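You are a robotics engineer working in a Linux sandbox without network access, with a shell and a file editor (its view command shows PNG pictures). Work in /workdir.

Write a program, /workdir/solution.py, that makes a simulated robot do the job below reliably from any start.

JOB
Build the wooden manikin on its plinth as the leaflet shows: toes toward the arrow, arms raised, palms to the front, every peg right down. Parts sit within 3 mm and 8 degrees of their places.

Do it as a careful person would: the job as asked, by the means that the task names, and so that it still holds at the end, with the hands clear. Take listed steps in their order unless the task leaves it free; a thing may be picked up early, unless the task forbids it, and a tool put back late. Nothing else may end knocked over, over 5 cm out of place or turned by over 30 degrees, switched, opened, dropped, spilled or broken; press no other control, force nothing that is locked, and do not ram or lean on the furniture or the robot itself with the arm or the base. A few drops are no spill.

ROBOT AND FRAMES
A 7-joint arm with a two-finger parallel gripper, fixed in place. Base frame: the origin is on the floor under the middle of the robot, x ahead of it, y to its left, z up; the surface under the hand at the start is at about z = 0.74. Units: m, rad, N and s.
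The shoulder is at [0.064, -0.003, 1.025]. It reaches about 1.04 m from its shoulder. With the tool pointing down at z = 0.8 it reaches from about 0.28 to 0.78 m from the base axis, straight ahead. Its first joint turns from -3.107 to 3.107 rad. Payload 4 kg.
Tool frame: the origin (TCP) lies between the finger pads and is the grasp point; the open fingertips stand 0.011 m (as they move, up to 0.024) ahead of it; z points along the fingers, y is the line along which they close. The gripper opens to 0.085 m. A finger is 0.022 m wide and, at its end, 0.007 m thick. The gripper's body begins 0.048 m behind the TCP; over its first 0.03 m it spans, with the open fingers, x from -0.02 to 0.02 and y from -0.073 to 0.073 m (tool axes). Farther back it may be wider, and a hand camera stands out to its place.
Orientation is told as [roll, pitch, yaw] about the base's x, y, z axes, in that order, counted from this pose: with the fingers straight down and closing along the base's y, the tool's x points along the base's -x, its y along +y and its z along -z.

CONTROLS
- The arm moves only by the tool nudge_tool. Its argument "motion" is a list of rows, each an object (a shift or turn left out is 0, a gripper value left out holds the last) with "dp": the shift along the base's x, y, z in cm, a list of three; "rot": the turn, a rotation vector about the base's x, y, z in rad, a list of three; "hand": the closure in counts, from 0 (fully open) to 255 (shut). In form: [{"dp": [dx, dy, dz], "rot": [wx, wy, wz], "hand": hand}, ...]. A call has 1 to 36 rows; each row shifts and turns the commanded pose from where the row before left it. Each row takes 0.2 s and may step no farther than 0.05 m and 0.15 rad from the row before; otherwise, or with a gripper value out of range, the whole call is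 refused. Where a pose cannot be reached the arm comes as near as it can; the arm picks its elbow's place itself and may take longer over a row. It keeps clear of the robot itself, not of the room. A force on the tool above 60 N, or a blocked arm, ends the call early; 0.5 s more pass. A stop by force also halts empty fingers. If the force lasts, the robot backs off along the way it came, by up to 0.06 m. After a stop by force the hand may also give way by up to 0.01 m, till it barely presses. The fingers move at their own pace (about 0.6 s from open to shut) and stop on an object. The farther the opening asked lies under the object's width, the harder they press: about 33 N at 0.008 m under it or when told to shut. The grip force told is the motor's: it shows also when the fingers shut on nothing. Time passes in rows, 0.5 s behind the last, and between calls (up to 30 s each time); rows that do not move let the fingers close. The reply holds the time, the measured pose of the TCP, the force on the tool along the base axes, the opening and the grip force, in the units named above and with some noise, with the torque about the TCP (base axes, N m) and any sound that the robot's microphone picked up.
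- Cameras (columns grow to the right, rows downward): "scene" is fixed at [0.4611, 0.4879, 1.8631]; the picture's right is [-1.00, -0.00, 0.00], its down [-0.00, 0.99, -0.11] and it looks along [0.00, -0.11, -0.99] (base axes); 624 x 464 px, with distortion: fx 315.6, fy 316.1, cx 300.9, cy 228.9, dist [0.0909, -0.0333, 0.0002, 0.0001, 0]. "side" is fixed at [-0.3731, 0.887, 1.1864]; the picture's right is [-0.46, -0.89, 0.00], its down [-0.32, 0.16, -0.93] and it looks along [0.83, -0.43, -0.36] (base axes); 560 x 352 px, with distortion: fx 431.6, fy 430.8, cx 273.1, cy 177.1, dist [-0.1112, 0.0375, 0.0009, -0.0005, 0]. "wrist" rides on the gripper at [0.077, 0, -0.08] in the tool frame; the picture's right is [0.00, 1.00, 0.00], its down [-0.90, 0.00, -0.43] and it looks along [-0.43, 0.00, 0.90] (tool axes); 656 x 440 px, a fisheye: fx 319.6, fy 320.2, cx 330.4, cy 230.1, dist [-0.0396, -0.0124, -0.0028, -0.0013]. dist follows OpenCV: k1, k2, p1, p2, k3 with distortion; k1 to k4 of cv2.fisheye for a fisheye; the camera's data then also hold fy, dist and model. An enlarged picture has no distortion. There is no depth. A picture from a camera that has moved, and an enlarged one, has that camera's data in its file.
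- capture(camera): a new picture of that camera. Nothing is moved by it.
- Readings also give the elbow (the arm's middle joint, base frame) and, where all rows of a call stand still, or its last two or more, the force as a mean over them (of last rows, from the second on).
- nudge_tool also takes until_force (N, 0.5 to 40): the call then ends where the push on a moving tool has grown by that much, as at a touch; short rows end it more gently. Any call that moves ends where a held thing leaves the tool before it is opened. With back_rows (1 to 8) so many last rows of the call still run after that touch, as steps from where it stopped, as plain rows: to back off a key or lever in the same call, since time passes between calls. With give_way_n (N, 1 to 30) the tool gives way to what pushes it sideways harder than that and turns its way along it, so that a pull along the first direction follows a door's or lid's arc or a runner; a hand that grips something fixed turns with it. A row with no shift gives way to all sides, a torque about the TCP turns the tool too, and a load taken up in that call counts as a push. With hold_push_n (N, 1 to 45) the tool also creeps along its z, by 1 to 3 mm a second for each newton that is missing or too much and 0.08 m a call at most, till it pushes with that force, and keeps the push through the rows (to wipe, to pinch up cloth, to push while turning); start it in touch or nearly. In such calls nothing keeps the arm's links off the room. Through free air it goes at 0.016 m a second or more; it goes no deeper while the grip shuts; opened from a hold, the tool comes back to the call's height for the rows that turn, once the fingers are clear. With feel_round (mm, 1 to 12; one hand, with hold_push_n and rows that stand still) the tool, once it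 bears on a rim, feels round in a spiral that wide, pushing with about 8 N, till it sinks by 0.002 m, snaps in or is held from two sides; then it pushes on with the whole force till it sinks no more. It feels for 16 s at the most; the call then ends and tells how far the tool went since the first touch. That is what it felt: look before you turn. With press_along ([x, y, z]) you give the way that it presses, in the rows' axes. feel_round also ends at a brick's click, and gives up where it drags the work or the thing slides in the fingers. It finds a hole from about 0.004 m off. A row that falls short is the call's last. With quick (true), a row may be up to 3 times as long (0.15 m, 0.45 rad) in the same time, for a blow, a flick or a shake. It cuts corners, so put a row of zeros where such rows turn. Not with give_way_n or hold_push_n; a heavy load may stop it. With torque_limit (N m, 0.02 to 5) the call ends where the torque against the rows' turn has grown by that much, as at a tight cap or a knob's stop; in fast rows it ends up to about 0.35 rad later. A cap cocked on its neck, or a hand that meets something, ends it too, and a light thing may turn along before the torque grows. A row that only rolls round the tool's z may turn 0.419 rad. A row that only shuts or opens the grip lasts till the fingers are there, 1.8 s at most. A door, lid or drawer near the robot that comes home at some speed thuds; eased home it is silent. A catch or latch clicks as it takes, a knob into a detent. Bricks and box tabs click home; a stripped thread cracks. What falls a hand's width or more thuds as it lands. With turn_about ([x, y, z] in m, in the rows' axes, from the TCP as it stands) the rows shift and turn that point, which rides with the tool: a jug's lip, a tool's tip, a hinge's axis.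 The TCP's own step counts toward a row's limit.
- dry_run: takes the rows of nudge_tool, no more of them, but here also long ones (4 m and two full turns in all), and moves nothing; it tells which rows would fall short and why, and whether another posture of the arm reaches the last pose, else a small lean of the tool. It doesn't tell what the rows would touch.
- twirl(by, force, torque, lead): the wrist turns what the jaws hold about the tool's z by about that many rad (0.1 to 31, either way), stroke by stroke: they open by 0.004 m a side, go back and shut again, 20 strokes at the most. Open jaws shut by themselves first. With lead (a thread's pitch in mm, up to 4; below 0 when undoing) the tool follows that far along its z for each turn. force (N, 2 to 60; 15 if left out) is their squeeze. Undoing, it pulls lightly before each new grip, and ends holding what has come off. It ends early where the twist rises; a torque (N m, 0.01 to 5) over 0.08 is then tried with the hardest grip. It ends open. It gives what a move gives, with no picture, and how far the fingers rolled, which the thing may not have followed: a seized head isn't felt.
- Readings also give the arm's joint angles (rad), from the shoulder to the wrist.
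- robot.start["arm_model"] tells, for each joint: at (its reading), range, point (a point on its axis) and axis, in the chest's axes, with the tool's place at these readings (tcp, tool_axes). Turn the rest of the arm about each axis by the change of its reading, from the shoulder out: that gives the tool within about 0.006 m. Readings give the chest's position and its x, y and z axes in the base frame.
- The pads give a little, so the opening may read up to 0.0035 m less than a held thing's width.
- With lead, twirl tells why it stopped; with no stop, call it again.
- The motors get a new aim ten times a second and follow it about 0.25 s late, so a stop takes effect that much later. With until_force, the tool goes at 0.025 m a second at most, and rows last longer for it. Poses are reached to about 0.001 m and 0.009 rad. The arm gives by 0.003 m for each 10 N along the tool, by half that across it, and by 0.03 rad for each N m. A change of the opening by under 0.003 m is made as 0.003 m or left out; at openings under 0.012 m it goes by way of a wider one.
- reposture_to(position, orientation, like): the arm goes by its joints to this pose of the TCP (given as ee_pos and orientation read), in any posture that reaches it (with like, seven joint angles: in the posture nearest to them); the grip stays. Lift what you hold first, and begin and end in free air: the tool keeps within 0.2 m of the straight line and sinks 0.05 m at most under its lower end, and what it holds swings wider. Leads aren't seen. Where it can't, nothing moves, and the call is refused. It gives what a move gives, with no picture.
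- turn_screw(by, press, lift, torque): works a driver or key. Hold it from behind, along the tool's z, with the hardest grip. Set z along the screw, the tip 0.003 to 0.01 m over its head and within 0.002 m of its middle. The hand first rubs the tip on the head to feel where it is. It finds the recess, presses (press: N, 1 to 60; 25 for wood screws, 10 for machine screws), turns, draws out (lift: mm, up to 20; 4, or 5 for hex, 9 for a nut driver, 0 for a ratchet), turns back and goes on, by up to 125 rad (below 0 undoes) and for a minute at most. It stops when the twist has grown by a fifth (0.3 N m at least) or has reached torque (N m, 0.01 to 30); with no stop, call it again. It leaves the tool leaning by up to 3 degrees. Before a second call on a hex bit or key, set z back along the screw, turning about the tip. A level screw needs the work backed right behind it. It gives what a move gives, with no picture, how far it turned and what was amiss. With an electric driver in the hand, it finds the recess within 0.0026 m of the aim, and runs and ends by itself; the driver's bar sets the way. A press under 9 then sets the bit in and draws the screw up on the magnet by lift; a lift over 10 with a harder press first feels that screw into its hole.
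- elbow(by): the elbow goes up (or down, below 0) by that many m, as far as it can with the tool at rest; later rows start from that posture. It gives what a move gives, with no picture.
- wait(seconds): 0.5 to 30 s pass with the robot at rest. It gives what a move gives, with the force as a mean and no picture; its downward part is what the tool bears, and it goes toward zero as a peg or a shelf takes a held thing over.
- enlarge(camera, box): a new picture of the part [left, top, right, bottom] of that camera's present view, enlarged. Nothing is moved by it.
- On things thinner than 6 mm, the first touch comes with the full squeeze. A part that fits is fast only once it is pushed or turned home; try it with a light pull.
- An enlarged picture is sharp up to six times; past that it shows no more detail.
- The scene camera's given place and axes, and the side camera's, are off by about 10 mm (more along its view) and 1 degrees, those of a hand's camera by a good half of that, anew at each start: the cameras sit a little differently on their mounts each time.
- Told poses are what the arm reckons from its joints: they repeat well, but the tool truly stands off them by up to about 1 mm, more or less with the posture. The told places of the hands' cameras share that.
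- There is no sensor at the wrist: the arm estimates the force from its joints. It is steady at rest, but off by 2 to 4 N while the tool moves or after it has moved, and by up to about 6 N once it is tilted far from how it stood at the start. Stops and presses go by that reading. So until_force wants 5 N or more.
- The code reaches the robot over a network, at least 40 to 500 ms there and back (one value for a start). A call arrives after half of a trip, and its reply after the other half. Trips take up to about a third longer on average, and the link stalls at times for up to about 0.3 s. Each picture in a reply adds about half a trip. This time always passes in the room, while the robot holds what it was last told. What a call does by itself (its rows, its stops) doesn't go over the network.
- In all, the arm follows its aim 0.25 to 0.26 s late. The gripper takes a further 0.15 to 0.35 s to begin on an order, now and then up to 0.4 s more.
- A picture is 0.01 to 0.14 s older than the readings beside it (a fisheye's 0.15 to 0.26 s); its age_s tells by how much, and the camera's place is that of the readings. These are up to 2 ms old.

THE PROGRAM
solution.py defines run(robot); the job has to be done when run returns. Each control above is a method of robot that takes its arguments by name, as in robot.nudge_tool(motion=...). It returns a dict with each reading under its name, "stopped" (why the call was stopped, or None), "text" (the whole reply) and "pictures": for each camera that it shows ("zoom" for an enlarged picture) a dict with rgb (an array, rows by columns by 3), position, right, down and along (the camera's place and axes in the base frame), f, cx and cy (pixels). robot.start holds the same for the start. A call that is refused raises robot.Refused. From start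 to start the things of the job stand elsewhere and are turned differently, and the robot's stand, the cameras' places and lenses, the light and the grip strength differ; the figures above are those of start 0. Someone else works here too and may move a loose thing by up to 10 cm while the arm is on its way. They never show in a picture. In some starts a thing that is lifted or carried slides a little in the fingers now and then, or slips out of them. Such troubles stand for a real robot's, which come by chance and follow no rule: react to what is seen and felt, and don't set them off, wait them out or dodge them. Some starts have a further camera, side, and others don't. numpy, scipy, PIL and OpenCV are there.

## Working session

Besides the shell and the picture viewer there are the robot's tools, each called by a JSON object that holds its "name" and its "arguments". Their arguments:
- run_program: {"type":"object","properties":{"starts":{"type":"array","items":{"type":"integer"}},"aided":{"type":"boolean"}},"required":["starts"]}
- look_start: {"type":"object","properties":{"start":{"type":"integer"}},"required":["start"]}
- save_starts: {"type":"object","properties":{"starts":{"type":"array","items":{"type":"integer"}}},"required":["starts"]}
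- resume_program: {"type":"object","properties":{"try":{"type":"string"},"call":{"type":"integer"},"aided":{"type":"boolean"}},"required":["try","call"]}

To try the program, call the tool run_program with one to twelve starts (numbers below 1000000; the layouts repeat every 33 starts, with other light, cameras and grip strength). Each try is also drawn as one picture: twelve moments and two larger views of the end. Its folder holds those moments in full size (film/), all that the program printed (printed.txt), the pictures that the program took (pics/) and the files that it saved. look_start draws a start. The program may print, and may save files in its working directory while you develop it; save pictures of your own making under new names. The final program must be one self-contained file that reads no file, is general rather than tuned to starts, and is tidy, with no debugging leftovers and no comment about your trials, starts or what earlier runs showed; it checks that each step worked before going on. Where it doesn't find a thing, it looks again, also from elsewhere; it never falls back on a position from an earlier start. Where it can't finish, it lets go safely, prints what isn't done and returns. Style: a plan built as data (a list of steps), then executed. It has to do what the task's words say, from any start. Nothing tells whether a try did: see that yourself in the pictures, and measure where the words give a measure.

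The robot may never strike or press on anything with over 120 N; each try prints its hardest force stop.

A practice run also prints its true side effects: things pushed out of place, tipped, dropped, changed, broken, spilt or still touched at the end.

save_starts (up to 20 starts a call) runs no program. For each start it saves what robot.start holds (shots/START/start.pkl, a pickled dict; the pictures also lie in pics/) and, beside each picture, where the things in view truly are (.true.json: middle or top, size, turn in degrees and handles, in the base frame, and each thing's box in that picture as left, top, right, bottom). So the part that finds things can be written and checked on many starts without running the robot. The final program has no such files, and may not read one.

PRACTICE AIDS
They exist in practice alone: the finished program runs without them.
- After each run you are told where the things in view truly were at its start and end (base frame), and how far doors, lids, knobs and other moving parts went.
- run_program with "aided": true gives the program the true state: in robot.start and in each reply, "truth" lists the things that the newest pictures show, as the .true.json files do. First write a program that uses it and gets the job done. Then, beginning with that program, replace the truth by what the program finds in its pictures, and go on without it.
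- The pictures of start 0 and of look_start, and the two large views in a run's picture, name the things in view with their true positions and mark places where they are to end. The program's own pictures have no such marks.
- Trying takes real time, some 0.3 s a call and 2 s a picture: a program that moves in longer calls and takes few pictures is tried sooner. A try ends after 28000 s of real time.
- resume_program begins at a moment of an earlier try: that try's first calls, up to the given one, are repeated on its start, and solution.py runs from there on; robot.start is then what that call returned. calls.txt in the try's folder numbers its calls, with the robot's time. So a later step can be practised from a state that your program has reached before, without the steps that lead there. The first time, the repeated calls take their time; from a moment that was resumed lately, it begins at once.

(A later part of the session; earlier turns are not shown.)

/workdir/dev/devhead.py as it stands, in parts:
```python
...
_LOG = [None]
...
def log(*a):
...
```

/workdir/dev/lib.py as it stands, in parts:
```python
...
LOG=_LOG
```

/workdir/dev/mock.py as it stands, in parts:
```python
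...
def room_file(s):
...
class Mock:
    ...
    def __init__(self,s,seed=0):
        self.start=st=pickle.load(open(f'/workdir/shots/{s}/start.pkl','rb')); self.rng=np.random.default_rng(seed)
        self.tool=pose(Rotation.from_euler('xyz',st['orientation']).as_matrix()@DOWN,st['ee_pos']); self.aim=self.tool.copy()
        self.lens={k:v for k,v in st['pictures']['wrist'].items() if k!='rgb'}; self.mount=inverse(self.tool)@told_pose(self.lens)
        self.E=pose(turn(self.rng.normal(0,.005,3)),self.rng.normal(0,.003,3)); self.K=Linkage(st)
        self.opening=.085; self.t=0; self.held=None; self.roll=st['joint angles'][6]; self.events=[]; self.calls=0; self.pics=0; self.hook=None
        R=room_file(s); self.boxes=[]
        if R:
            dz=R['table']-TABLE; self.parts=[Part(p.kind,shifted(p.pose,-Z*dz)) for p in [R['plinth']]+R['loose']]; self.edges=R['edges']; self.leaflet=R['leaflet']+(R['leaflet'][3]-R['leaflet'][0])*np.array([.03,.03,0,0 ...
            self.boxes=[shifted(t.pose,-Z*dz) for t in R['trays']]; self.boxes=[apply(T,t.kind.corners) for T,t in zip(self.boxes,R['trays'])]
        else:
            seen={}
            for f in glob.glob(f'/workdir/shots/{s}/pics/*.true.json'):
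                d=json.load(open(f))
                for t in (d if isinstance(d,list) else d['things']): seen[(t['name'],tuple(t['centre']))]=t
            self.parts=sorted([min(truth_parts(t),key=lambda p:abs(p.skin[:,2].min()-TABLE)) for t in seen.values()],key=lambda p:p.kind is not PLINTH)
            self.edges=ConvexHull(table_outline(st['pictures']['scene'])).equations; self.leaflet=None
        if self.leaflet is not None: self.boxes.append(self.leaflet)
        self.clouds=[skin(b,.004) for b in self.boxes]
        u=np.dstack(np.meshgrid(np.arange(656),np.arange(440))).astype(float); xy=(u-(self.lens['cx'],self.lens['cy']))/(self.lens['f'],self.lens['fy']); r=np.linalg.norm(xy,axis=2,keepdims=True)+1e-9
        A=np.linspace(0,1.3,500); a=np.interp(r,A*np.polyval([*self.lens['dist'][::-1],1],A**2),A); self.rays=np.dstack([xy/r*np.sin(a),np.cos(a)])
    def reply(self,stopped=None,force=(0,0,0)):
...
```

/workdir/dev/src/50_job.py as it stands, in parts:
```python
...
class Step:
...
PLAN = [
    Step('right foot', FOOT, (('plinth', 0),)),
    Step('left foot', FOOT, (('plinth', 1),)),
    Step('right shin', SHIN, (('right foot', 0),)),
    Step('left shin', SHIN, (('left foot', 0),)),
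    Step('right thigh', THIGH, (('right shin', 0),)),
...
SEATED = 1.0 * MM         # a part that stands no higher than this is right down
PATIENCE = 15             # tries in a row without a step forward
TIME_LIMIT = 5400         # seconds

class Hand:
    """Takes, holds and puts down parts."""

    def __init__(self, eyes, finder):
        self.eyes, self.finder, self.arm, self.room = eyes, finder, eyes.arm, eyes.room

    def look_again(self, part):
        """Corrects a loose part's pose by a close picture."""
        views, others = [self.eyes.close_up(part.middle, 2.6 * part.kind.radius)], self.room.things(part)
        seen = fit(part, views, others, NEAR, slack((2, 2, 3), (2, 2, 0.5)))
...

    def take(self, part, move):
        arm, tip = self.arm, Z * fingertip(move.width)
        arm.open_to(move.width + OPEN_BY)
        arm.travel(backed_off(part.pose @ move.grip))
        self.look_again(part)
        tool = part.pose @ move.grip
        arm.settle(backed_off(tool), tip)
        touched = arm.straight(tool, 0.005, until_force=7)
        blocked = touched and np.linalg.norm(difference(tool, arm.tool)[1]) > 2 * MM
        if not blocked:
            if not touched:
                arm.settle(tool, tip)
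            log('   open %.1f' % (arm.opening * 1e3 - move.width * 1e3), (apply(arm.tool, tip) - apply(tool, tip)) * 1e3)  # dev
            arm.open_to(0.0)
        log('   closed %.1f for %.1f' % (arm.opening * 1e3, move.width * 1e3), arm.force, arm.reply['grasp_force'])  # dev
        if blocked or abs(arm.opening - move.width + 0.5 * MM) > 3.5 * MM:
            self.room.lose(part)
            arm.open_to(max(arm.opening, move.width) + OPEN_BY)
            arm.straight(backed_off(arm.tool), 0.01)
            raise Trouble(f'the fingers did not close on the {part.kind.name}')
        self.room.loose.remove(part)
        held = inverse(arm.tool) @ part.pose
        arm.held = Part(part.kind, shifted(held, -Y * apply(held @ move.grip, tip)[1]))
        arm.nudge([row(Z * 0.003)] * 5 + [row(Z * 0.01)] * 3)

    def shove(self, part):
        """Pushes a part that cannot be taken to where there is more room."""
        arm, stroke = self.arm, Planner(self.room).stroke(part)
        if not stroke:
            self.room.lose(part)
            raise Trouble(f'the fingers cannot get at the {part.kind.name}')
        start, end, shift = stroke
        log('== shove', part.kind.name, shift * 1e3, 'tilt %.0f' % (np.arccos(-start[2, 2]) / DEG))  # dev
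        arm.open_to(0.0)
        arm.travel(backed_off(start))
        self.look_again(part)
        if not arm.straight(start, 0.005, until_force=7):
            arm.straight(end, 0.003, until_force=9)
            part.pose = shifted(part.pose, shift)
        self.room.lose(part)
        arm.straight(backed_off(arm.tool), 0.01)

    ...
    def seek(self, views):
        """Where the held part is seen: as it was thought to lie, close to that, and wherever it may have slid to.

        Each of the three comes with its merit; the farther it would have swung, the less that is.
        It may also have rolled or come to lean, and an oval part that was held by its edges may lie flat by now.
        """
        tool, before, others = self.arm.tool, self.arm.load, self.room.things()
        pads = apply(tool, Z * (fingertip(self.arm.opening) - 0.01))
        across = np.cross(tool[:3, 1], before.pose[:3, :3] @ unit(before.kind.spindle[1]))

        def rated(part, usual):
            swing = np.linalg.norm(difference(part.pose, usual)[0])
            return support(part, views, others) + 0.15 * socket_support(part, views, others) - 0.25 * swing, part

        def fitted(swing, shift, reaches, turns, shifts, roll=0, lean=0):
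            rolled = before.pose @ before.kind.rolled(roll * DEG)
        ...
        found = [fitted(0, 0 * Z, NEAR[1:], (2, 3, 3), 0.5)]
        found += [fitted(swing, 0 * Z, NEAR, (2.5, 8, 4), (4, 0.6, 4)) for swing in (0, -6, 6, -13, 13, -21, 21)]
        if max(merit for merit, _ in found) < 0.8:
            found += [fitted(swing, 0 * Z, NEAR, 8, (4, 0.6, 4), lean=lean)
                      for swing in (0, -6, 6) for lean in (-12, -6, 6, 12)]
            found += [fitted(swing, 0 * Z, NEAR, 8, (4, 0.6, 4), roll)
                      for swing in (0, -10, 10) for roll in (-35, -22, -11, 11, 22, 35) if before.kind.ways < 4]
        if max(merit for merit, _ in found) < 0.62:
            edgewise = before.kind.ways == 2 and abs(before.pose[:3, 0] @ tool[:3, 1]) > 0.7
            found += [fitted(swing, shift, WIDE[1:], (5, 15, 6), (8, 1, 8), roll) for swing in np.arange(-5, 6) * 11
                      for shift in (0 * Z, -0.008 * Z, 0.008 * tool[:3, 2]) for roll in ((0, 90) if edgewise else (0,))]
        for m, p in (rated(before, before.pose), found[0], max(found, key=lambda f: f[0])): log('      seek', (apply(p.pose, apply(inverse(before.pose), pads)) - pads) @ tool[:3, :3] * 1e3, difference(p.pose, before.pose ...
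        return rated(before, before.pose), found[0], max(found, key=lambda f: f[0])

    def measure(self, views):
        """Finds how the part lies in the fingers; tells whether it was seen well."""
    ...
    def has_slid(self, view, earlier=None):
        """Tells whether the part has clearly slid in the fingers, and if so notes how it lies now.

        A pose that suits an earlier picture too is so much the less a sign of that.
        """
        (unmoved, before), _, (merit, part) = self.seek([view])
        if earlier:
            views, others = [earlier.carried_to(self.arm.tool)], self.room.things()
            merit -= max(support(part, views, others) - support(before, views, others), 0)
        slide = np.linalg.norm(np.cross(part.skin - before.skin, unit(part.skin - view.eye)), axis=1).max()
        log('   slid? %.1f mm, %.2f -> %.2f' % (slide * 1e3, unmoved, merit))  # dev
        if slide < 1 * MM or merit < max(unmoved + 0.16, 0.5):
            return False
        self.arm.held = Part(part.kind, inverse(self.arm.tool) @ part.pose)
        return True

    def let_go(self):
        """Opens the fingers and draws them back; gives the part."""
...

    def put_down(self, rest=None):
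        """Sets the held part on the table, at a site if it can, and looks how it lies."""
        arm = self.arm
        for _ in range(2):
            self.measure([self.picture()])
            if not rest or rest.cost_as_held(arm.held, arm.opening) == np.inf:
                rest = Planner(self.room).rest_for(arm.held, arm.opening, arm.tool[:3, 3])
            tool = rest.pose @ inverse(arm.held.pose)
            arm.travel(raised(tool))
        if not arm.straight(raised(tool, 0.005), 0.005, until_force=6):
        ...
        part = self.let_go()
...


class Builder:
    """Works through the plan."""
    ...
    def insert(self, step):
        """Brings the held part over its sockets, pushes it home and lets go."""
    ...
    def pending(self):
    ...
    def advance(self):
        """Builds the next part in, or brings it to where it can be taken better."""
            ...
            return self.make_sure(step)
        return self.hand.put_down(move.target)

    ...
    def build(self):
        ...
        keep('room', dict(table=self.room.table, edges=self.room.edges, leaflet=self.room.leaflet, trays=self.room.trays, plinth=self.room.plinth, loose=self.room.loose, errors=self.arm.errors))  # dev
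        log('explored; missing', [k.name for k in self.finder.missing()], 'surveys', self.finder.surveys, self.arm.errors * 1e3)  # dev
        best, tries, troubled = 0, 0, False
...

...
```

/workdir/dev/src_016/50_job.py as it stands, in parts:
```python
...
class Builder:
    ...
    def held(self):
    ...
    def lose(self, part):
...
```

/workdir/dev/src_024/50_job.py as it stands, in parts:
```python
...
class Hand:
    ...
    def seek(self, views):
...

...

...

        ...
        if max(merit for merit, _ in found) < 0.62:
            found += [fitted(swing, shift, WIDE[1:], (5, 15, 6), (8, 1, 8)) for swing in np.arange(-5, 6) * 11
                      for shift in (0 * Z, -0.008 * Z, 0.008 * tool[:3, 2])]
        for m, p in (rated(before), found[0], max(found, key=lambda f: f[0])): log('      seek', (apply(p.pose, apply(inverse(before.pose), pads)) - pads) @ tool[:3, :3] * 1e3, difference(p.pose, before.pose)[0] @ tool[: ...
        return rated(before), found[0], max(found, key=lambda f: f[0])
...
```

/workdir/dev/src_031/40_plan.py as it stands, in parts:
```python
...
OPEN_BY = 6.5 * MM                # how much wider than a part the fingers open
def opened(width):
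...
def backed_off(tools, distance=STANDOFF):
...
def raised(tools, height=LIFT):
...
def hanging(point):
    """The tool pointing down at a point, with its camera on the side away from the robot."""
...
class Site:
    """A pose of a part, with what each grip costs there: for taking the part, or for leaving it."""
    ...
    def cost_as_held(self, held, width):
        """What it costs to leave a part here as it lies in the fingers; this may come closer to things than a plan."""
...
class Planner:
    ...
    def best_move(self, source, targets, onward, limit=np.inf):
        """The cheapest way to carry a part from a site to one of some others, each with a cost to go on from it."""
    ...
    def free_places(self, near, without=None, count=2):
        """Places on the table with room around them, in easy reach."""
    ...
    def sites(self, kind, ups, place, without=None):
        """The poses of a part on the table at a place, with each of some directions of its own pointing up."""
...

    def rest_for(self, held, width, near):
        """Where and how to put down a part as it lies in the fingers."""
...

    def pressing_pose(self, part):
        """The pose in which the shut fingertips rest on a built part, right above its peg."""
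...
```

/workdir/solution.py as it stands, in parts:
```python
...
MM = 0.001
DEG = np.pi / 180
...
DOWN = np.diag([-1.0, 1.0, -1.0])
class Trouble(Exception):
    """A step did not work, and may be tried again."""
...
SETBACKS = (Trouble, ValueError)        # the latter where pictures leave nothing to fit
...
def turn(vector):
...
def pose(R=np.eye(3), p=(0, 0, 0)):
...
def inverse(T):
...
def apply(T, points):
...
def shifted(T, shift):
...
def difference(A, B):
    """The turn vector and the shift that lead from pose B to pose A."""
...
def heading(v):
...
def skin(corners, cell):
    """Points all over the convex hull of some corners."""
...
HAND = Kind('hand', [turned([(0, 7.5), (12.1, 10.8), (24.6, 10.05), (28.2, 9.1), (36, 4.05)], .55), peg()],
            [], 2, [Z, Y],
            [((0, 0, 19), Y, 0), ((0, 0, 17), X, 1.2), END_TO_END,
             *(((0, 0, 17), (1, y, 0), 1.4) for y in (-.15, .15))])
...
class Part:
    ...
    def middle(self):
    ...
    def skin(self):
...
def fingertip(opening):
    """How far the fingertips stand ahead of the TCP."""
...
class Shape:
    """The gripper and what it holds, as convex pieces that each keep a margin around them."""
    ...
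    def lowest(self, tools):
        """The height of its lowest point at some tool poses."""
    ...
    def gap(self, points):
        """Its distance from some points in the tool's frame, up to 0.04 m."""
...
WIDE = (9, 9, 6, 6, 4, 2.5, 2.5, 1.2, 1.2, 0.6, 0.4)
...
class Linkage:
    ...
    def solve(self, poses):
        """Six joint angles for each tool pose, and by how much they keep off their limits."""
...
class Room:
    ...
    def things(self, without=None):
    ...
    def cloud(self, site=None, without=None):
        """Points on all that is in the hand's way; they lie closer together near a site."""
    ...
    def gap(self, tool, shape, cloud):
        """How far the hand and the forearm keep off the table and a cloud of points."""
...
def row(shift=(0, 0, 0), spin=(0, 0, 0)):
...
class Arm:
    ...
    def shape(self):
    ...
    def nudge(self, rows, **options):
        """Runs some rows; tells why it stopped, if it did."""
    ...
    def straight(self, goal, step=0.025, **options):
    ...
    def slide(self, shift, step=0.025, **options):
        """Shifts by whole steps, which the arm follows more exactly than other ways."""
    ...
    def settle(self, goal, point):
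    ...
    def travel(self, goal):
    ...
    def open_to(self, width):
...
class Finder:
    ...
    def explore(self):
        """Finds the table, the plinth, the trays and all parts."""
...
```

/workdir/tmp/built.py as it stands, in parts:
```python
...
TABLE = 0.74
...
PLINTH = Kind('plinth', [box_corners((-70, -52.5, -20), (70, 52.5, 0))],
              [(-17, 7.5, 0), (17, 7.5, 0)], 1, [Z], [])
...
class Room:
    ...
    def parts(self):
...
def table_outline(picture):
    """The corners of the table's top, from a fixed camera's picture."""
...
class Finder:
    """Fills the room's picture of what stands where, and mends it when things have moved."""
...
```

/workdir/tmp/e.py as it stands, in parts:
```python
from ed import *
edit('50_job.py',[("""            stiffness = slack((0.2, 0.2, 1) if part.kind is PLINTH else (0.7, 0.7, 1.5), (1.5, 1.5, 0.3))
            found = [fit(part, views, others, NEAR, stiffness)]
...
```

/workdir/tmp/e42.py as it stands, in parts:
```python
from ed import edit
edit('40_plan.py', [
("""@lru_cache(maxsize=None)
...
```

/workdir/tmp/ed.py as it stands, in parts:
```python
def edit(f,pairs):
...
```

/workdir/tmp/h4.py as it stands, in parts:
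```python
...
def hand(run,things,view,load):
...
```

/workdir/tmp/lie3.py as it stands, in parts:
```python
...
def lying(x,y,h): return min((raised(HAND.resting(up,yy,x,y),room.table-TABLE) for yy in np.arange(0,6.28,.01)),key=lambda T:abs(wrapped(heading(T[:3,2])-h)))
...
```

```bash
cd /workdir; diff -r dev/src dev/src_031 && echo src-same; cat > tmp/e40.py <<'E'
from ed import edit
edit('40_plan.py',[
(('    def rest_for(self, held, width, near):','    def pressing_pose'),
'''    def rest_for(self, held, width, near, planned=None):
        """Where and how to put down a part as it lies in the fingers, with the tool turned as planned if it can be."""
        places = self.free_places(near)
        rests = [rest for place in places for rest in self.sites(held.kind, held.kind.rests, place)]
        costs = np.array([rest.cost_as_held(held, width) + rest.risk for rest in rests])
        if planned is not None:
            costs += [np.linalg.norm(difference(rest.pose, planned @ held.pose)[0]) for rest in rests]
        if costs.min() < np.inf:
            return rests[costs.argmin()]
        tool = hanging(places[0]) if planned is None else planned
        tool = raised(tool, self.room.table - Shape(opened(width), held).lowest(tool))
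        return Site(self.room, held.kind, tool @ held.pose, self.room.cloud(tool[:3, 3]))

'''),
])
edit('50_job.py',[
('PATIENCE = 15 ','PATIENCE = 24 '),
('''class Hand:
    """Takes, holds''','''def edgewise(part, tool):
    """Whether the fingers close on the edges of an oval part, which may then roll between them."""
    return part.kind.ways == 2 and abs(part.pose[:3, 0] @ tool[:3, 1]) > 0.7


class Hand:
    """Takes, holds'''),
(('    def take(self, part, move):','    def shove'),
'''    def rolled_flat(self, part):
        """The part with its faces on the pads, if the opening tells that it has rolled so."""
        tool, thickness = self.arm.tool, np.ptp(part.kind.corners[:, 1])
        if not edgewise(part, tool) or abs(self.arm.opening - thickness + 0.5 * MM) > 1.5 * MM:
            return None
        log('   ROLLED FLAT')  # dev
        return Part(part.kind, part.pose @ part.kind.rolled(heading(tool[:3, 1] @ part.pose[:3, :3]) - np.pi / 2))

    def take(self, part, move):
        """Grips and lifts a part. To take a thin one by its edges, the fingertips go right down to what it lies on."""
        arm, tip = self.arm, Z * fingertip(move.width)
        arm.open_to(move.width + OPEN_BY)
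        arm.travel(backed_off(part.pose @ move.grip))
        self.look_again(part)
        tool, bottom = part.pose @ move.grip, part.skin[:, 2].min()
        arm.settle(backed_off(tool), tip)
        touched = arm.straight(tool, 0.005, until_force=7)
        blocked = touched and np.linalg.norm(difference(tool, arm.tool)[1]) > 2 * MM
        if not blocked:
            if not touched:
                arm.settle(tool, tip)
                if edgewise(part, tool) and arm.shape().lowest(tool) < bottom + 4 * MM:
                    log('   over the table %.1f' % ((arm.shape().lowest(arm.tool) - self.room.table) * 1e3), arm.force)  # dev
                    arm.slide(Z * (bottom - 2 * MM - arm.shape().lowest(arm.tool)), 0.001, until_force=5)
                    log('   down to %.1f' % ((arm.shape().lowest(arm.tool) - self.room.table) * 1e3), arm.force)  # dev
            log('   open %.1f' % (arm.opening * 1e3 - move.width * 1e3), (apply(arm.tool, tip) - apply(tool, tip)) * 1e3)  # dev
            arm.open_to(0.0)
        log('   closed %.1f for %.1f' % (arm.opening * 1e3, move.width * 1e3), arm.force, arm.reply['grasp_force'])  # dev
        rolled = self.rolled_flat(part)
        if blocked or not rolled and abs(arm.opening - move.width + 0.5 * MM) > 3.5 * MM:
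            self.room.lose(part)
            arm.open_to(max(arm.opening, move.width) + OPEN_BY)
            arm.straight(backed_off(arm.tool), 0.01)
            raise Trouble(f'the fingers did not close on the {part.kind.name}')
        self.room.loose.remove(part)
        taken = raised(rolled.pose, bottom - rolled.skin[:, 2].min()) if rolled else part.pose
        arm.held = Part(part.kind, shifted(inverse(arm.tool) @ taken, -Y * apply(inverse(arm.tool) @ tool, tip)[1]))
        arm.nudge([row(Z * 0.003)] * 5 + [row(Z * 0.01)] * 3)

'''),
('''        It may also have rolled or come to lean, and an oval part that was held by its edges may lie flat by now.
        """
        tool, before, others = self.arm.tool, self.arm.load, self.room.things()
''','''        It may also have rolled or come to lean.
        """
        tool, before, others = self.arm.tool, self.rolled_flat(self.arm.load) or self.arm.load, self.room.things()
'''),
('''            edgewise = before.kind.ways == 2 and abs(before.pose[:3, 0] @ tool[:3, 1]) > 0.7
            found += [fitted(swing, shift, WIDE[1:], (5, 15, 6), (8, 1, 8), roll) for swing in np.arange(-5, 6) * 11
                      for shift in (0 * Z, -0.008 * Z, 0.008 * tool[:3, 2]) for roll in ((0, 90) if edgewise else (0,))]
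''','''            found += [fitted(swing, shift, WIDE[1:], (5, 15, 6), (8, 1, 8)) for swing in np.arange(-5, 6) * 11
                      for shift in (0 * Z, -0.008 * Z, 0.008 * tool[:3, 2])]
'''),
('''        (unmoved, before), _, (merit, part) = self.seek([view])
''','''        if self.rolled_flat(self.arm.load):
            return self.measure([view])
        (unmoved, before), _, (merit, part) = self.seek([view])
'''),
('''    def put_down(self, rest=None):
        """Sets the held part on the table, at a site if it can, and looks how it lies."""
        arm = self.arm
''','''    def put_down(self, move=None):
        """Sets the held part on the table, as a move has it if it can, and looks how it lies."""
        arm = self.arm
        rest, planned = (move.target, move.target.pose @ move.grip) if move else (None, None)
'''),
('rest_for(arm.held, arm.opening, arm.tool[:3, 3])','rest_for(arm.held, arm.opening, arm.tool[:3, 3], planned)\n                log(\'   other rest %.0f\' % (np.arccos(rest.pose[2, 2]) / DEG))  # dev'),
('return self.hand.put_down(move.target)','return self.hand.put_down(move)'),
])
E
cd tmp; python3 e40.py && cat > ../exp/lying.py <<'E'


# ---------------------------------------------------------------- experiment: a lying hand into the plinth, again and again
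def run(robot):
    _LOG[0] = _LOG[0] or open('log.txt', 'w')
    b = Builder(robot); arm, room = b.arm, b.room
    arm.slide(Z * max(0.0, 1.07 - arm.tool[2, 3]))
    b.finder.explore(); log('explored')
    rng = np.random.default_rng(int(robot.start['ee_pos'][0] * 1e4))
    PLAN[:] = [Step('test hand', HAND, (('plinth', 0),))]
    hands = sorted([p for p in room.loose if p.kind is HAND], key=lambda p: np.linalg.norm(p.middle[:2]))
    other = hands[1]
    choose = b.choose
    b.choose = lambda steps, parts: choose(steps, [p for p in parts if p is not other])
    arm.deadline = LIMIT = 1350
    try:
        while arm.reply['t'] < LIMIT - 130:
            try:
                part = room.built.pop('test hand', None)
                if part: room.loose.append(part)
                part = next(p for p in room.loose if p.kind is HAND and p is not other)
                if part.pose[2, 2] > 0.7:
                    P = Planner(room); src = Site(room, HAND, part.pose, room.cloud(part.middle, part))
                    b.hand.take(part, P.best_move(src, [src], [0]))
                    place = P.free_places(part.middle)[0]
                    for _ in range(50):
                        tool = pose(turn(Z * rng.uniform(0, 6.28)) @ turn(Y * 0.9) @ DOWN, place)
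                        tool = raised(tool, room.table - Shape(0.03, arm.held).lowest(tool))
                        if room.linkage.solve(tool)[1][0] > 0.1 and room.gap(raised(tool, .02), arm.shape(), room.cloud()) > 0.015: break
                    arm.travel(raised(tool)); arm.straight(tool, 0.005, until_force=6)
                    part = b.hand.let_go(); room.lose(part)
            except SETBACKS as trouble:
                log('laying trouble', trouble)
            log('CYCLE')
            while b.pending():
                try:
                    b.advance()
                except SETBACKS as trouble:
                    log('TROUBLE', trouble)
                    try:
                        step, b.under_way = b.under_way, None
                        arm.slide(Z * 0.025, 0.005, until_force=8)
                        if arm.held: b.hand.put_down()
                    except SETBACKS as trouble:
                        log('TROUBLE 2', trouble)
            log('DONE')
    except TimeUp:
        log('time up')
E
cd ..; cat dev/src/*.py dev/devhead.py exp/lying.py > solution.py; python3 -m py_compile solution.py; cat dev/lib.py | head; (timeout 280 python3 - <<'E'
import os; os.environ['OMP_NUM_THREADS']=os.environ['OPENBLAS_NUM_THREADS']='1'
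import sys; sys.path.insert(0,'/workdir/dev'); sys.path.insert(0,'/workdir')
os.chdir('/workdir/tmp')
from mock import *
import lib
print([k for k in dir(lib) if k in('run','_LOG')])
E
)
```

```text
src-same
import glob,sys
_src=''.join(open(f).read() for f in sorted(glob.glob('/workdir/dev/src/*.py'))+['/workdir/dev/devhead.py'])
open('/workdir/tmp/built.py','w').write(_src)
exec(compile(_src,'/workdir/tmp/built.py','exec'))
np.set_printoptions(precision=3,suppress=True,linewidth=200)
from mont import mont
import pickle,json,time
LOG=_LOG
['_LOG', 'run']
```

```bash
cd /workdir/tmp; cat > uf2.py <<'E'
import os; os.environ['OMP_NUM_THREADS']=os.environ['OPENBLAS_NUM_THREADS']='1'
import sys; sys.path.insert(0,'/workdir/dev'); sys.path.insert(0,'/workdir')
from mock import *
import lib
G=lib.run.__globals__
exec(open('/workdir/exp/lying.py').read().replace('1350',sys.argv[2]),G)
cv2.setNumThreads(1); LOG[0]=sys.stdout
robot=Mock(int(sys.argv[1]))
def explore(self):
    R=room_file(int(sys.argv[1])); r=self.room; r.table=TABLE; r.edges=R['edges']; r.leaflet=R['leaflet']; r.trays=R['trays']; r.unknown_height=0
    r.plinth=Part(PLINTH,robot.parts[0].pose); r.loose=[Part(p.kind,p.pose) for p in robot.parts[1:]]; self.sightings=None; self.corners=table_outline(robot.start['pictures']['scene'])
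robot.E=np.eye(4); Finder.explore=explore
G['run'](robot)
E
timeout 250 python3 uf2.py 9 420 2>&1 | grep -v seek | cut -c1-160 | tail -70
```

```text
  78    slid? 0.1 mm, 0.72 -> 0.74
  79    lined up 0 [-0.1   0.14  0.03] [-0.11  0.06 -0.01]
  83       stopped: force [0 0 6]
  83    down to -0.5 [0 0 6]
  83    slid? 0.1 mm, 0.70 -> 0.71
  83    miss [-0.09  0.16 -0.47]
  83    MOCK seated hand [-0.01  0.17 -0.5 ]
  96    socket plinth [-0.06  0.05  0.04] [0.01 0.05 0.01] 0.92
  96    SITS test hand [-0.    0.   -0.03] [-0.03 -0.04 -0.23] 0.41
 108    socket plinth [ 0.01 -0.   -0.01] [ 0.01 -0.03  0.01] 0.94
 108    SITS test hand [-0.04 -0.02 -0.03] [-0.07  0.06 -0.37] 0.47
 108 DONE
 117    at pick [-0.04 -0.01 -0.02] [-0.07  0.1   0.46] 0.57
 121    open 6.6 [-0.27  0.14 -0.45]
 121    MOCK gripped hand 0.1
 123    closed 11.5 for 11.4 [0 0 0] 33.0
 131    MOCK put hand 7.0 52
 136 CYCLE
 145    spot [546.97  56.55] hand [547.01  56.52 756.32] 0.97
 145         lead inf tilt 52
 145 == test hand cost 0.52 final w 11.4 tilts 52 0 tcp [ 0.   0.  31.5]
 150    at pick [-0.02  0.02  0.02] [ 0.26 -0.01  0.09] 0.97
 153    open 6.6 [-0.32 -0.31  0.26]
 153    MOCK gripped hand 0.4
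 154    closed 11.5 for 11.4 [0 0 0] 33.0
 167    socket plinth [-0.01  0.    0.02] [-0.1  -0.03 -0.04] 0.97
 171    lined up 1 [-0.05  0.13 -0.19] [-0.44 -0.44 -0.01]
 171    slid? 0.1 mm, 0.74 -> 0.75
 172    lined up 0 [-0.05  0.13 -0.19] [-0.44 -0.44 -0.01]
 176       stopped: force [0 0 6]
 176    down to 0.3 [0 0 6]
 176    slid? 0.2 mm, 0.72 -> 0.71
 176    miss [-0.13  0.22  0.31]
 176    MOCK seated hand [-0.18  0.3   0.3 ]
 190    socket plinth [ 0.03 -0.02 -0.03] [0.1  0.05 0.03] 0.95
 190    SITS test hand [-0.01  0.01 -0.03] [-0.03 -0.   -0.55] 0.39
 201    socket plinth [-0.01  0.01  0.01] [-0.   -0.01  0.  ] 0.95
 201    SITS test hand [-0.02 -0.01 -0.03] [-0.09  0.01 -0.09] 0.42
 215    socket plinth [-0.01  0.01  0.  ] [-0. -0.  0.] 0.94
 215    SITS test hand [-0.04  0.   -0.03] [-0.06  0.08  0.04] 0.41
 215 DONE
 224    at pick [-0.03  0.02 -0.02] [0.17 0.   0.35] 0.58
 228    open 6.6 [-0.21  0.24 -0.45]
 228    MOCK gripped hand -0.0
 230    closed 11.5 for 11.4 [0 0 0] 33.0
 244    MOCK put hand 5.9 52
 249 CYCLE
 261    spot [548.81  31.55] hand [548.81  31.59 756.48] 0.97
 261         lead inf tilt 52
 261 == test hand cost 0.57 final w 11.4 tilts 52 0 tcp [ 0.   0.  31.5]
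 269    at pick [ 0.01 -0.02 -0.06] [-0.09  0.    0.03] 0.96
 273    open 6.6 [-0.29  0.27  0.15]
 273    MOCK gripped hand -0.4
 274    closed 11.5 for 11.4 [0 0 0] 33.0
 289    socket plinth [-0.  0. -0.] [-0.03  0.01 -0.  ] 0.76
 292    lined up 0 [ 0.4   0.34 -0.16] [-0.16  0.11  0.  ]
 292    slid? 0.1 mm, 0.74 -> 0.75
 293    lined up 0 [ 0.4   0.34 -0.16] [-0.16  0.11  0.  ]
 297       stopped: force [0 0 6]
 297    down to 0.3 [0 0 6]
 297    slid? 0.1 mm, 0.75 -> 0.73
 297    miss [0.42 0.37 0.34]
 297    MOCK seated hand [0.42 0.35 0.37]
 311    socket plinth [-0.03  0.03  0.  ] [-0.01 -0.03  0.  ] 0.96
 311    SITS test hand [-0.   -0.03 -0.01] [-0.04  0.05  0.51] 0.45
 325    socket plinth [ 0.03 -0.03  0.01] [0.03 0.02 0.  ] 0.94
 325    SITS test hand [-0.03 -0.   -0.01] [-0.03  0.03  0.17] 0.44
 337    socket plinth [-0.   -0.01 -0.  ] [ 0.01 -0.   -0.01] 0.94
 337    SITS test hand [-0.07  0.05 -0.03] [0.04 0.1  0.3 ] 0.46
 337 DONE
```

{"name": "run_program", "arguments": {"starts": [306,195,228,241,255,171,180,189], "aided": true}}

```text
start 306: the program crashed; ended at 1019 s after 567 calls; force stops 0; side effects: mk hand1 on the floor; picture: runs/032_start306/film.png
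truly, at the start (base frame, m): weighted plinth middle [0.453, 0.391, 0.75], turned -45.0 degrees; manikin hips middle [0.406, 0.528, 0.77], turned 37.0 degrees; manikin chest middle [0.721, 0.428, 0.775], turned 53.0 degrees; manikin head middle [0.404, 0.299, 0.771], turned 13.0 degrees; manikin foot middle [0.126, 0.771, 0.754], turned 159.0 degrees; manikin shin middle [0.202, 0.654, 0.784], turned -57.0 degrees; manikin thigh middle [0.243, 0.426, 0.752], turned 71.0 degrees; manikin upper arm middle [0.537, 0.269, 0.766], turned 135.0 degrees; manikin forearm middle [0.309, 0.325, 0.769], turned 129.0 degrees; manikin hand middle [0.567, 0.451, 0.764], turned -51.0 degrees; manikin foot middle [0.149, 0.455, 0.754], turned 91.0 degrees; manikin shin middle [0.235, 0.604, 0.784], turned -57.0 degrees; manikin thigh middle [0.285, 0.364, 0.752], turned 4.0 degrees; manikin upper arm middle [0.637, 0.17, 0.766], turned -45.0 degrees; manikin forearm middle [0.703, 0.312, 0.769], turned 8.0 degrees; manikin hand middle [0.529, 0.079, 0.764], turned 29.0 degrees
truly, at the end (base frame, m): weighted plinth middle [0.453, 0.391, 0.75], turned -45.0 degrees; manikin hips middle [0.406, 0.528, 0.77], turned 37.0 degrees; manikin chest middle [0.721, 0.428, 0.775], turned 53.0 degrees; manikin head middle [0.404, 0.299, 0.771], turned 13.0 degrees; manikin foot middle [0.126, 0.771, 0.754], turned 159.0 degrees; manikin shin middle [0.202, 0.654, 0.784], turned -57.0 degrees; manikin thigh middle [0.243, 0.426, 0.752], turned 71.0 degrees; manikin upper arm middle [0.537, 0.269, 0.766], turned 135.0 degrees; manikin forearm middle [0.309, 0.325, 0.769], turned 129.0 degrees; manikin hand middle [0.567, 0.451, 0.764], turned -51.0 degrees; manikin foot middle [0.149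, 0.455, 0.754], turned 91.0 degrees; manikin shin middle [0.235, 0.604, 0.784], turned -57.0 degrees; manikin thigh middle [0.285, 0.364, 0.752], turned 4.0 degrees; manikin upper arm middle [0.637, 0.17, 0.766], turned -45.0 degrees; manikin forearm middle [0.703, 0.312, 0.769], turned 8.0 degrees; manikin hand middle [0.375, -0.293, 0.006], turned 18.0 degrees
Traceback (most recent call last):
  File "solution.py", line 2503, in run
    b.advance()
    ~~~~~~~~~^^
  File "solution.py", line 2361, in advance
    step, part, move = self.choose(steps, parts)
                       ~~~~~~~~~~~^^^^^^^^^^^^^^
  File "solution.py", line 2480, in <lambda>
    b.choose = lambda steps, parts: choose(steps, [p for p in parts if p is not other])
                                    ~~~~~~^^^^^^^^^^^^^^^^^^^^^^^^^^^^^^^^^^^^^^^^^^^^^
  File "solution.py", line 2340, in choose
    options = [(np.inf, steps[0], parts[0], None)]
                                  ~~~~~^^^
IndexError: list index out of range

start 195: the program ran to its end; ended at 1353 s after 660 calls; force stops 0; side effects: none; picture: runs/032_start195/film.png
truly, at the start (base frame, m): weighted plinth middle [0.725, -0.016, 0.75], turned 4.0 degrees; manikin hips middle [0.715, -0.412, 0.77], turned 158.0 degrees; manikin chest middle [0.605, 0.195, 0.781], turned 90.0 degrees; manikin head middle [0.489, 0.421, 0.771], turned 99.0 degrees; manikin foot middle [0.702, -0.1, 0.749], turned -44.0 degrees; manikin shin middle [0.68, -0.29, 0.784], turned 90.0 degrees; manikin thigh middle [0.502, -0.069, 0.752], turned 80.0 degrees; manikin upper arm middle [0.68, 0.19, 0.766], turned -90.0 degrees; manikin forearm middle [0.48, 0.197, 0.769], turned 29.0 degrees; manikin hand middle [0.53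, 0.097, 0.764], turned -50.0 degrees; manikin foot middle [0.58, -0.071, 0.754], turned -135.0 degrees; manikin shin middle [0.68, -0.23, 0.784], turned 90.0 degrees; manikin thigh middle [0.528, -0.366, 0.752], turned 155.0 degrees; manikin upper arm middle [0.68, 0.331, 0.766], turned 90.0 degrees; manikin forearm middle [0.752, 0.233, 0.748], turned 93.0 degrees; manikin hand middle [0.858, 0.175, 0.746], turned 156.0 degrees
truly, at the end (base frame, m): weighted plinth middle [0.717, -0.011, 0.75], turned 18.0 degrees; manikin hips middle [0.715, -0.412, 0.77], turned 158.0 degrees; manikin chest middle [0.605, 0.195, 0.781], turned 90.0 degrees; manikin head middle [0.489, 0.421, 0.771], turned 99.0 degrees; manikin foot middle [0.702, -0.103, 0.749], turned -47.0 degrees; manikin shin middle [0.68, -0.29, 0.784], turned 90.0 degrees; manikin thigh middle [0.502, -0.069, 0.752], turned 80.0 degrees; manikin upper arm middle [0.68, 0.19, 0.766], turned -90.0 degrees; manikin forearm middle [0.48, 0.197, 0.769], turned 29.0 degrees; manikin hand middle [0.511, 0.044, 0.764], turned -135.0 degrees; manikin foot middle [0.58, -0.071, 0.754], turned -135.0 degrees; manikin shin middle [0.68, -0.23, 0.784], turned 90.0 degrees; manikin thigh middle [0.528, -0.366, 0.752], turned 155.0 degrees; manikin upper arm middle [0.68, 0.331, 0.766], turned 90.0 degrees; manikin forearm middle [0.752, 0.233, 0.748], turned 93.0 degrees; manikin hand middle [0.858, 0.175, 0.746], turned 156.0 degrees

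start 228: the program ran to its end; ended at 1301 s after 670 calls; force stops 0; side effects: none; picture: runs/032_start228/film.png
truly, at the start (base frame, m): weighted plinth middle [0.725, -0.016, 0.75], turned 4.0 degrees; manikin hips middle [0.715, -0.412, 0.77], turned 158.0 degrees; manikin chest middle [0.605, 0.195, 0.781], turned 90.0 degrees; manikin head middle [0.489, 0.421, 0.771], turned 99.0 degrees; manikin foot middle [0.702, -0.1, 0.749], turned -44.0 degrees; manikin shin middle [0.68, -0.29, 0.784], turned 90.0 degrees; manikin thigh middle [0.502, -0.069, 0.752], turned 80.0 degrees; manikin upper arm middle [0.68, 0.19, 0.766], turned -90.0 degrees; manikin forearm middle [0.48, 0.197, 0.769], turned 29.0 degrees; manikin hand middle [0.53, 0.097, 0.764], turned -50.0 degrees; manikin foot middle [0.58, -0.071, 0.754], turned -135.0 degrees; manikin shin middle [0.68, -0.23, 0.784], turned 90.0 degrees; manikin thigh middle [0.528, -0.366, 0.752], turned 155.0 degrees; manikin upper arm middle [0.68, 0.331, 0.766], turned 90.0 degrees; manikin forearm middle [0.752, 0.233, 0.748], turned 93.0 degrees; manikin hand middle [0.858, 0.175, 0.746], turned 156.0 degrees
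truly, at the end (base frame, m): weighted plinth middle [0.725, -0.015, 0.75], turned 4.0 degrees; manikin hips middle [0.715, -0.412, 0.77], turned 158.0 degrees; manikin chest middle [0.605, 0.195, 0.781], turned 90.0 degrees; manikin head middle [0.489, 0.421, 0.771], turned 99.0 degrees; manikin foot middle [0.702, -0.1, 0.749], turned -44.0 degrees; manikin shin middle [0.68, -0.29, 0.784], turned 90.0 degrees; manikin thigh middle [0.502, -0.069, 0.752], turned 80.0 degrees; manikin upper arm middle [0.68, 0.19, 0.766], turned -90.0 degrees; manikin forearm middle [0.48, 0.197, 0.769], turned 29.0 degrees; manikin hand middle [0.708, -0.009, 0.772], turned -176.0 degrees; manikin foot middle [0.58, -0.071, 0.754], turned -135.0 degrees; manikin shin middle [0.68, -0.23, 0.784], turned 90.0 degrees; manikin thigh middle [0.528, -0.366, 0.752], turned 155.0 degrees; manikin upper arm middle [0.68, 0.331, 0.766], turned 90.0 degrees; manikin forearm middle [0.752, 0.233, 0.748], turned 93.0 degrees; manikin hand middle [0.858, 0.175, 0.746], turned 156.0 degrees

start 241: the program ran to its end; ended at 1304 s after 672 calls; force stops 0; side effects: none; picture: runs/032_start241/film.png
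truly, at the start (base frame, m): weighted plinth middle [0.482, 0.403, 0.75], turned -50.0 degrees; manikin hips middle [0.102, 0.6, 0.77], turned 161.0 degrees; manikin chest middle [0.73, 0.407, 0.775], turned -46.0 degrees; manikin head middle [0.8, 0.267, 0.771], turned -73.0 degrees; manikin foot middle [0.206, 0.421, 0.754], turned -53.0 degrees; manikin shin middle [0.266, 0.532, 0.784], turned -46.0 degrees; manikin thigh middle [0.438, 0.251, 0.752], turned 35.0 degrees; manikin upper arm middle [0.608, 0.199, 0.766], turned 135.0 degrees; manikin forearm middle [0.575, 0.029, 0.769], turned 167.0 degrees; manikin hand middle [0.454, 0.301, 0.764], turned -78.0 degrees; manikin foot middle [0.216, 0.686, 0.754], turned 133.0 degrees; manikin shin middle [0.308, 0.489, 0.784], turned -46.0 degrees; manikin thigh middle [0.366, 0.651, 0.752], turned -141.0 degrees; manikin upper arm middle [0.707, 0.099, 0.766], turned -45.0 degrees; manikin forearm middle [0.864, 0.204, 0.769], turned 56.0 degrees; manikin hand middle [0.594, 0.116, 0.764], turned -76.0 degrees
truly, at the end (base frame, m): weighted plinth middle [0.482, 0.403, 0.75], turned -50.0 degrees; manikin hips middle [0.102, 0.6, 0.77], turned 161.0 degrees; manikin chest middle [0.73, 0.407, 0.775], turned -46.0 degrees; manikin head middle [0.8, 0.267, 0.771], turned -73.0 degrees; manikin foot middle [0.206, 0.421, 0.754], turned -53.0 degrees; manikin shin middle [0.266, 0.532, 0.784], turned -46.0 degrees; manikin thigh middle [0.438, 0.251, 0.752], turned 35.0 degrees; manikin upper arm middle [0.608, 0.199, 0.766], turned 135.0 degrees; manikin forearm middle [0.575, 0.029, 0.769], turned 167.0 degrees; manikin hand middle [0.477, 0.421, 0.772], turned 130.0 degrees; manikin foot middle [0.216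, 0.686, 0.754], turned 133.0 degrees; manikin shin middle [0.308, 0.489, 0.784], turned -46.0 degrees; manikin thigh middle [0.366, 0.651, 0.752], turned -141.0 degrees; manikin upper arm middle [0.707, 0.099, 0.766], turned -45.0 degrees; manikin forearm middle [0.864, 0.204, 0.769], turned 56.0 degrees; manikin hand middle [0.594, 0.116, 0.764], turned -76.0 degrees

start 255: the program ran to its end; ended at 1356 s after 678 calls; force stops 0; side effects: none; picture: runs/032_start255/film.png
truly, at the start (base frame, m): weighted plinth middle [0.343, 0.377, 0.75], turned -45.0 degrees; manikin hips middle [0.268, 0.689, 0.77], turned -127.0 degrees; manikin chest middle [0.738, 0.247, 0.775], turned -130.0 degrees; manikin head middle [0.409, 0.443, 0.771], turned 9.0 degrees; manikin foot middle [0.368, 0.523, 0.754], turned 21.0 degrees; manikin shin middle [0.138, 0.582, 0.784], turned -44.0 degrees; manikin thigh middle [0.235, 0.332, 0.752], turned 24.0 degrees; manikin upper arm middle [0.513, 0.366, 0.766], turned 142.0 degrees; manikin forearm middle [0.588, 0.161, 0.769], turned -43.0 degrees; manikin hand middle [0.544, 0.192, 0.746], turned 104.0 degrees; manikin foot middle [0.124, 0.403, 0.754], turned -155.0 degrees; manikin shin middle [0.182, 0.54, 0.784], turned -44.0 degrees; manikin thigh middle [0.343, 0.631, 0.752], turned -57.0 degrees; manikin upper arm middle [0.624, 0.279, 0.766], turned -38.0 degrees; manikin forearm middle [0.4, 0.263, 0.769], turned -163.0 degrees; manikin hand middle [0.279, 0.265, 0.764], turned -41.0 degrees
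truly, at the end (base frame, m): weighted plinth middle [0.343, 0.377, 0.75], turned -45.0 degrees; manikin hips middle [0.268, 0.689, 0.77], turned -127.0 degrees; manikin chest middle [0.738, 0.247, 0.775], turned -130.0 degrees; manikin head middle [0.409, 0.443, 0.771], turned 9.0 degrees; manikin foot middle [0.368, 0.523, 0.754], turned 21.0 degrees; manikin shin middle [0.138, 0.582, 0.784], turned -44.0 degrees; manikin thigh middle [0.235, 0.332, 0.752], turned 24.0 degrees; manikin upper arm middle [0.513, 0.366, 0.766], turned 142.0 degrees; manikin forearm middle [0.588, 0.161, 0.769], turned -43.0 degrees; manikin hand middle [0.544, 0.192, 0.746], turned 104.0 degrees; manikin foot middle [0.124, 0.403, 0.754], turned -155.0 degrees; manikin shin middle [0.182, 0.54, 0.784], turned -44.0 degrees; manikin thigh middle [0.343, 0.631, 0.752], turned -57.0 degrees; manikin upper arm middle [0.624, 0.279, 0.766], turned -38.0 degrees; manikin forearm middle [0.4, 0.263, 0.769], turned -163.0 degrees; manikin hand middle [0.703, 0.185, 0.746], turned -26.0 degrees

start 171: the program crashed; ended at 466 s after 231 calls; force stops 0; side effects: mk hand1 is still touched; picture: runs/032_start171/film.png
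truly, at the start (base frame, m): weighted plinth middle [0.456, 0.452, 0.75], turned -49.0 degrees; manikin hips middle [0.252, 0.674, 0.77], turned -130.0 degrees; manikin chest middle [0.726, 0.39, 0.775], turned -52.0 degrees; manikin head middle [0.49, 0.312, 0.771], turned 13.0 degrees; manikin foot middle [0.396, 0.544, 0.754], turned -26.0 degrees; manikin shin middle [0.11, 0.564, 0.784], turned -44.0 degrees; manikin thigh middle [0.369, 0.408, 0.751], turned -40.0 degrees; manikin upper arm middle [0.497, 0.224, 0.766], turned 134.0 degrees; manikin forearm middle [0.583, 0.469, 0.769], turned 124.0 degrees; manikin hand middle [0.451, 0.059, 0.764], turned 155.0 degrees; manikin foot middle [0.296, 0.596, 0.749], turned -39.0 degrees; manikin shin middle [0.153, 0.522, 0.784], turned -44.0 degrees; manikin thigh middle [0.186, 0.401, 0.752], turned -104.0 degrees; manikin upper arm middle [0.659, 0.041, 0.747], turned 168.0 degrees; manikin forearm middle [0.728, 0.258, 0.769], turned 49.0 degrees; manikin hand middle [0.246, 0.327, 0.764], turned -85.0 degrees
truly, at the end (base frame, m): weighted plinth middle [0.456, 0.452, 0.75], turned -49.0 degrees; manikin hips middle [0.252, 0.674, 0.77], turned -130.0 degrees; manikin chest middle [0.726, 0.39, 0.775], turned -52.0 degrees; manikin head middle [0.49, 0.312, 0.771], turned 13.0 degrees; manikin foot middle [0.396, 0.544, 0.754], turned -26.0 degrees; manikin shin middle [0.11, 0.564, 0.784], turned -44.0 degrees; manikin thigh middle [0.369, 0.408, 0.751], turned -40.0 degrees; manikin upper arm middle [0.497, 0.224, 0.766], turned 134.0 degrees; manikin forearm middle [0.583, 0.469, 0.769], turned 124.0 degrees; manikin hand middle [0.451, 0.059, 0.764], turned 155.0 degrees; manikin foot middle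 [0.296, 0.596, 0.749], turned -39.0 degrees; manikin shin middle [0.153, 0.522, 0.784], turned -44.0 degrees; manikin thigh middle [0.186, 0.401, 0.752], turned -104.0 degrees; manikin upper arm middle [0.659, 0.041, 0.747], turned 168.0 degrees; manikin forearm middle [0.728, 0.258, 0.769], turned 49.0 degrees; manikin hand middle [0.247, 0.326, 0.809], turned -85.0 degrees
Traceback (most recent call last):
  File "solution.py", line 2503, in run
    b.advance()
    ~~~~~~~~~^^
  File "solution.py", line 2361, in advance
    step, part, move = self.choose(steps, parts)
                       ~~~~~~~~~~~^^^^^^^^^^^^^^
  File "solution.py", line 2480, in <lambda>
    b.choose = lambda steps, parts: choose(steps, [p for p in parts if p is not other])
                                    ~~~~~~^^^^^^^^^^^^^^^^^^^^^^^^^^^^^^^^^^^^^^^^^^^^^
  File "solution.py", line 2340, in choose
    options = [(np.inf, steps[0], parts[0], None)]
                                  ~~~~~^^^
IndexError: list index out of range

start 180: the program ran to its end; ended at 1356 s after 575 calls; force stops 0; side effects: mk hand1 on the floor; picture: runs/032_start180/film.png
truly, at the start (base frame, m): weighted plinth middle [0.445, 0.388, 0.75], turned -35.0 degrees; manikin hips middle [0.318, 0.702, 0.77], turned -38.0 degrees; manikin chest middle [0.812, 0.121, 0.756], turned -147.0 degrees; manikin head middle [0.535, 0.319, 0.771], turned 50.0 degrees; manikin foot middle [0.331, 0.277, 0.754], turned -116.0 degrees; manikin shin middle [0.233, 0.573, 0.784], turned -45.0 degrees; manikin thigh middle [0.38, 0.484, 0.752], turned -50.0 degrees; manikin upper arm middle [0.572, 0.234, 0.766], turned 135.0 degrees; manikin forearm middle [0.434, 0.196, 0.769], turned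 -78.0 degrees; manikin hand middle [0.642, 0.393, 0.764], turned 11.0 degrees; manikin foot middle [0.516, 0.541, 0.754], turned -152.0 degrees; manikin shin middle [0.276, 0.53, 0.784], turned -45.0 degrees; manikin thigh middle [0.216, 0.74, 0.752], turned 169.0 degrees; manikin upper arm middle [0.672, 0.134, 0.766], turned -45.0 degrees; manikin forearm middle [0.602, 0.06, 0.769], turned -137.0 degrees; manikin hand middle [0.492, 0.486, 0.764], turned 143.0 degrees
truly, at the end (base frame, m): weighted plinth middle [0.445, 0.388, 0.75], turned -35.0 degrees; manikin hips middle [0.318, 0.702, 0.77], turned -38.0 degrees; manikin chest middle [0.812, 0.121, 0.756], turned -147.0 degrees; manikin head middle [0.535, 0.319, 0.771], turned 50.0 degrees; manikin foot middle [0.331, 0.277, 0.754], turned -116.0 degrees; manikin shin middle [0.233, 0.573, 0.784], turned -45.0 degrees; manikin thigh middle [0.38, 0.484, 0.752], turned -50.0 degrees; manikin upper arm middle [0.572, 0.234, 0.766], turned 135.0 degrees; manikin forearm middle [0.434, 0.196, 0.769], turned -78.0 degrees; manikin hand middle [0.642, 0.393, 0.764], turned 11.0 degrees; manikin foot middle [0.516, 0.541, 0.754], turned -152.0 degrees; manikin shin middle [0.276, 0.53, 0.784], turned -45.0 degrees; manikin thigh middle [0.216, 0.74, 0.752], turned 169.0 degrees; manikin upper arm middle [0.672, 0.134, 0.766], turned -45.0 degrees; manikin forearm middle [0.602, 0.06, 0.769], turned -137.0 degrees; manikin hand middle [0.061, 1.131, 0.006], turned -84.0 degrees

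start 189: the program ran to its end; ended at 1354 s after 804 calls; force stops 0; side effects: none; picture: runs/032_start189/film.png
truly, at the start (base frame, m): weighted plinth middle [0.343, 0.377, 0.75], turned -45.0 degrees; manikin hips middle [0.268, 0.689, 0.77], turned -127.0 degrees; manikin chest middle [0.738, 0.247, 0.775], turned -130.0 degrees; manikin head middle [0.409, 0.443, 0.771], turned 9.0 degrees; manikin foot middle [0.368, 0.523, 0.754], turned 21.0 degrees; manikin shin middle [0.138, 0.582, 0.784], turned -44.0 degrees; manikin thigh middle [0.235, 0.332, 0.752], turned 24.0 degrees; manikin upper arm middle [0.513, 0.366, 0.766], turned 142.0 degrees; manikin forearm middle [0.588, 0.161, 0.769], turned -43.0 degrees; manikin hand middle [0.544, 0.192, 0.746], turned 104.0 degrees; manikin foot middle [0.124, 0.403, 0.754], turned -155.0 degrees; manikin shin middle [0.182, 0.54, 0.784], turned -44.0 degrees; manikin thigh middle [0.343, 0.631, 0.752], turned -57.0 degrees; manikin upper arm middle [0.624, 0.279, 0.766], turned -38.0 degrees; manikin forearm middle [0.4, 0.263, 0.769], turned -163.0 degrees; manikin hand middle [0.279, 0.265, 0.764], turned -41.0 degrees
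truly, at the end (base frame, m): weighted plinth middle [0.342, 0.377, 0.75], turned -45.0 degrees; manikin hips middle [0.268, 0.689, 0.77], turned -127.0 degrees; manikin chest middle [0.738, 0.247, 0.775], turned -130.0 degrees; manikin head middle [0.409, 0.443, 0.771], turned 9.0 degrees; manikin foot middle [0.368, 0.523, 0.754], turned 21.0 degrees; manikin shin middle [0.138, 0.582, 0.784], turned -44.0 degrees; manikin thigh middle [0.235, 0.332, 0.752], turned 24.0 degrees; manikin upper arm middle [0.513, 0.366, 0.766], turned 142.0 degrees; manikin forearm middle [0.588, 0.161, 0.769], turned -43.0 degrees; manikin hand middle [0.544, 0.192, 0.746], turned 104.0 degrees; manikin foot middle [0.124, 0.403, 0.754], turned -155.0 degrees; manikin shin middle [0.182, 0.54, 0.784], turned -44.0 degrees; manikin thigh middle [0.343, 0.631, 0.752], turned -57.0 degrees; manikin upper arm middle [0.624, 0.279, 0.766], turned -38.0 degrees; manikin forearm middle [0.4, 0.263, 0.769], turned -163.0 degrees; manikin hand middle [0.335, 0.394, 0.772], turned 134.0 degrees
```

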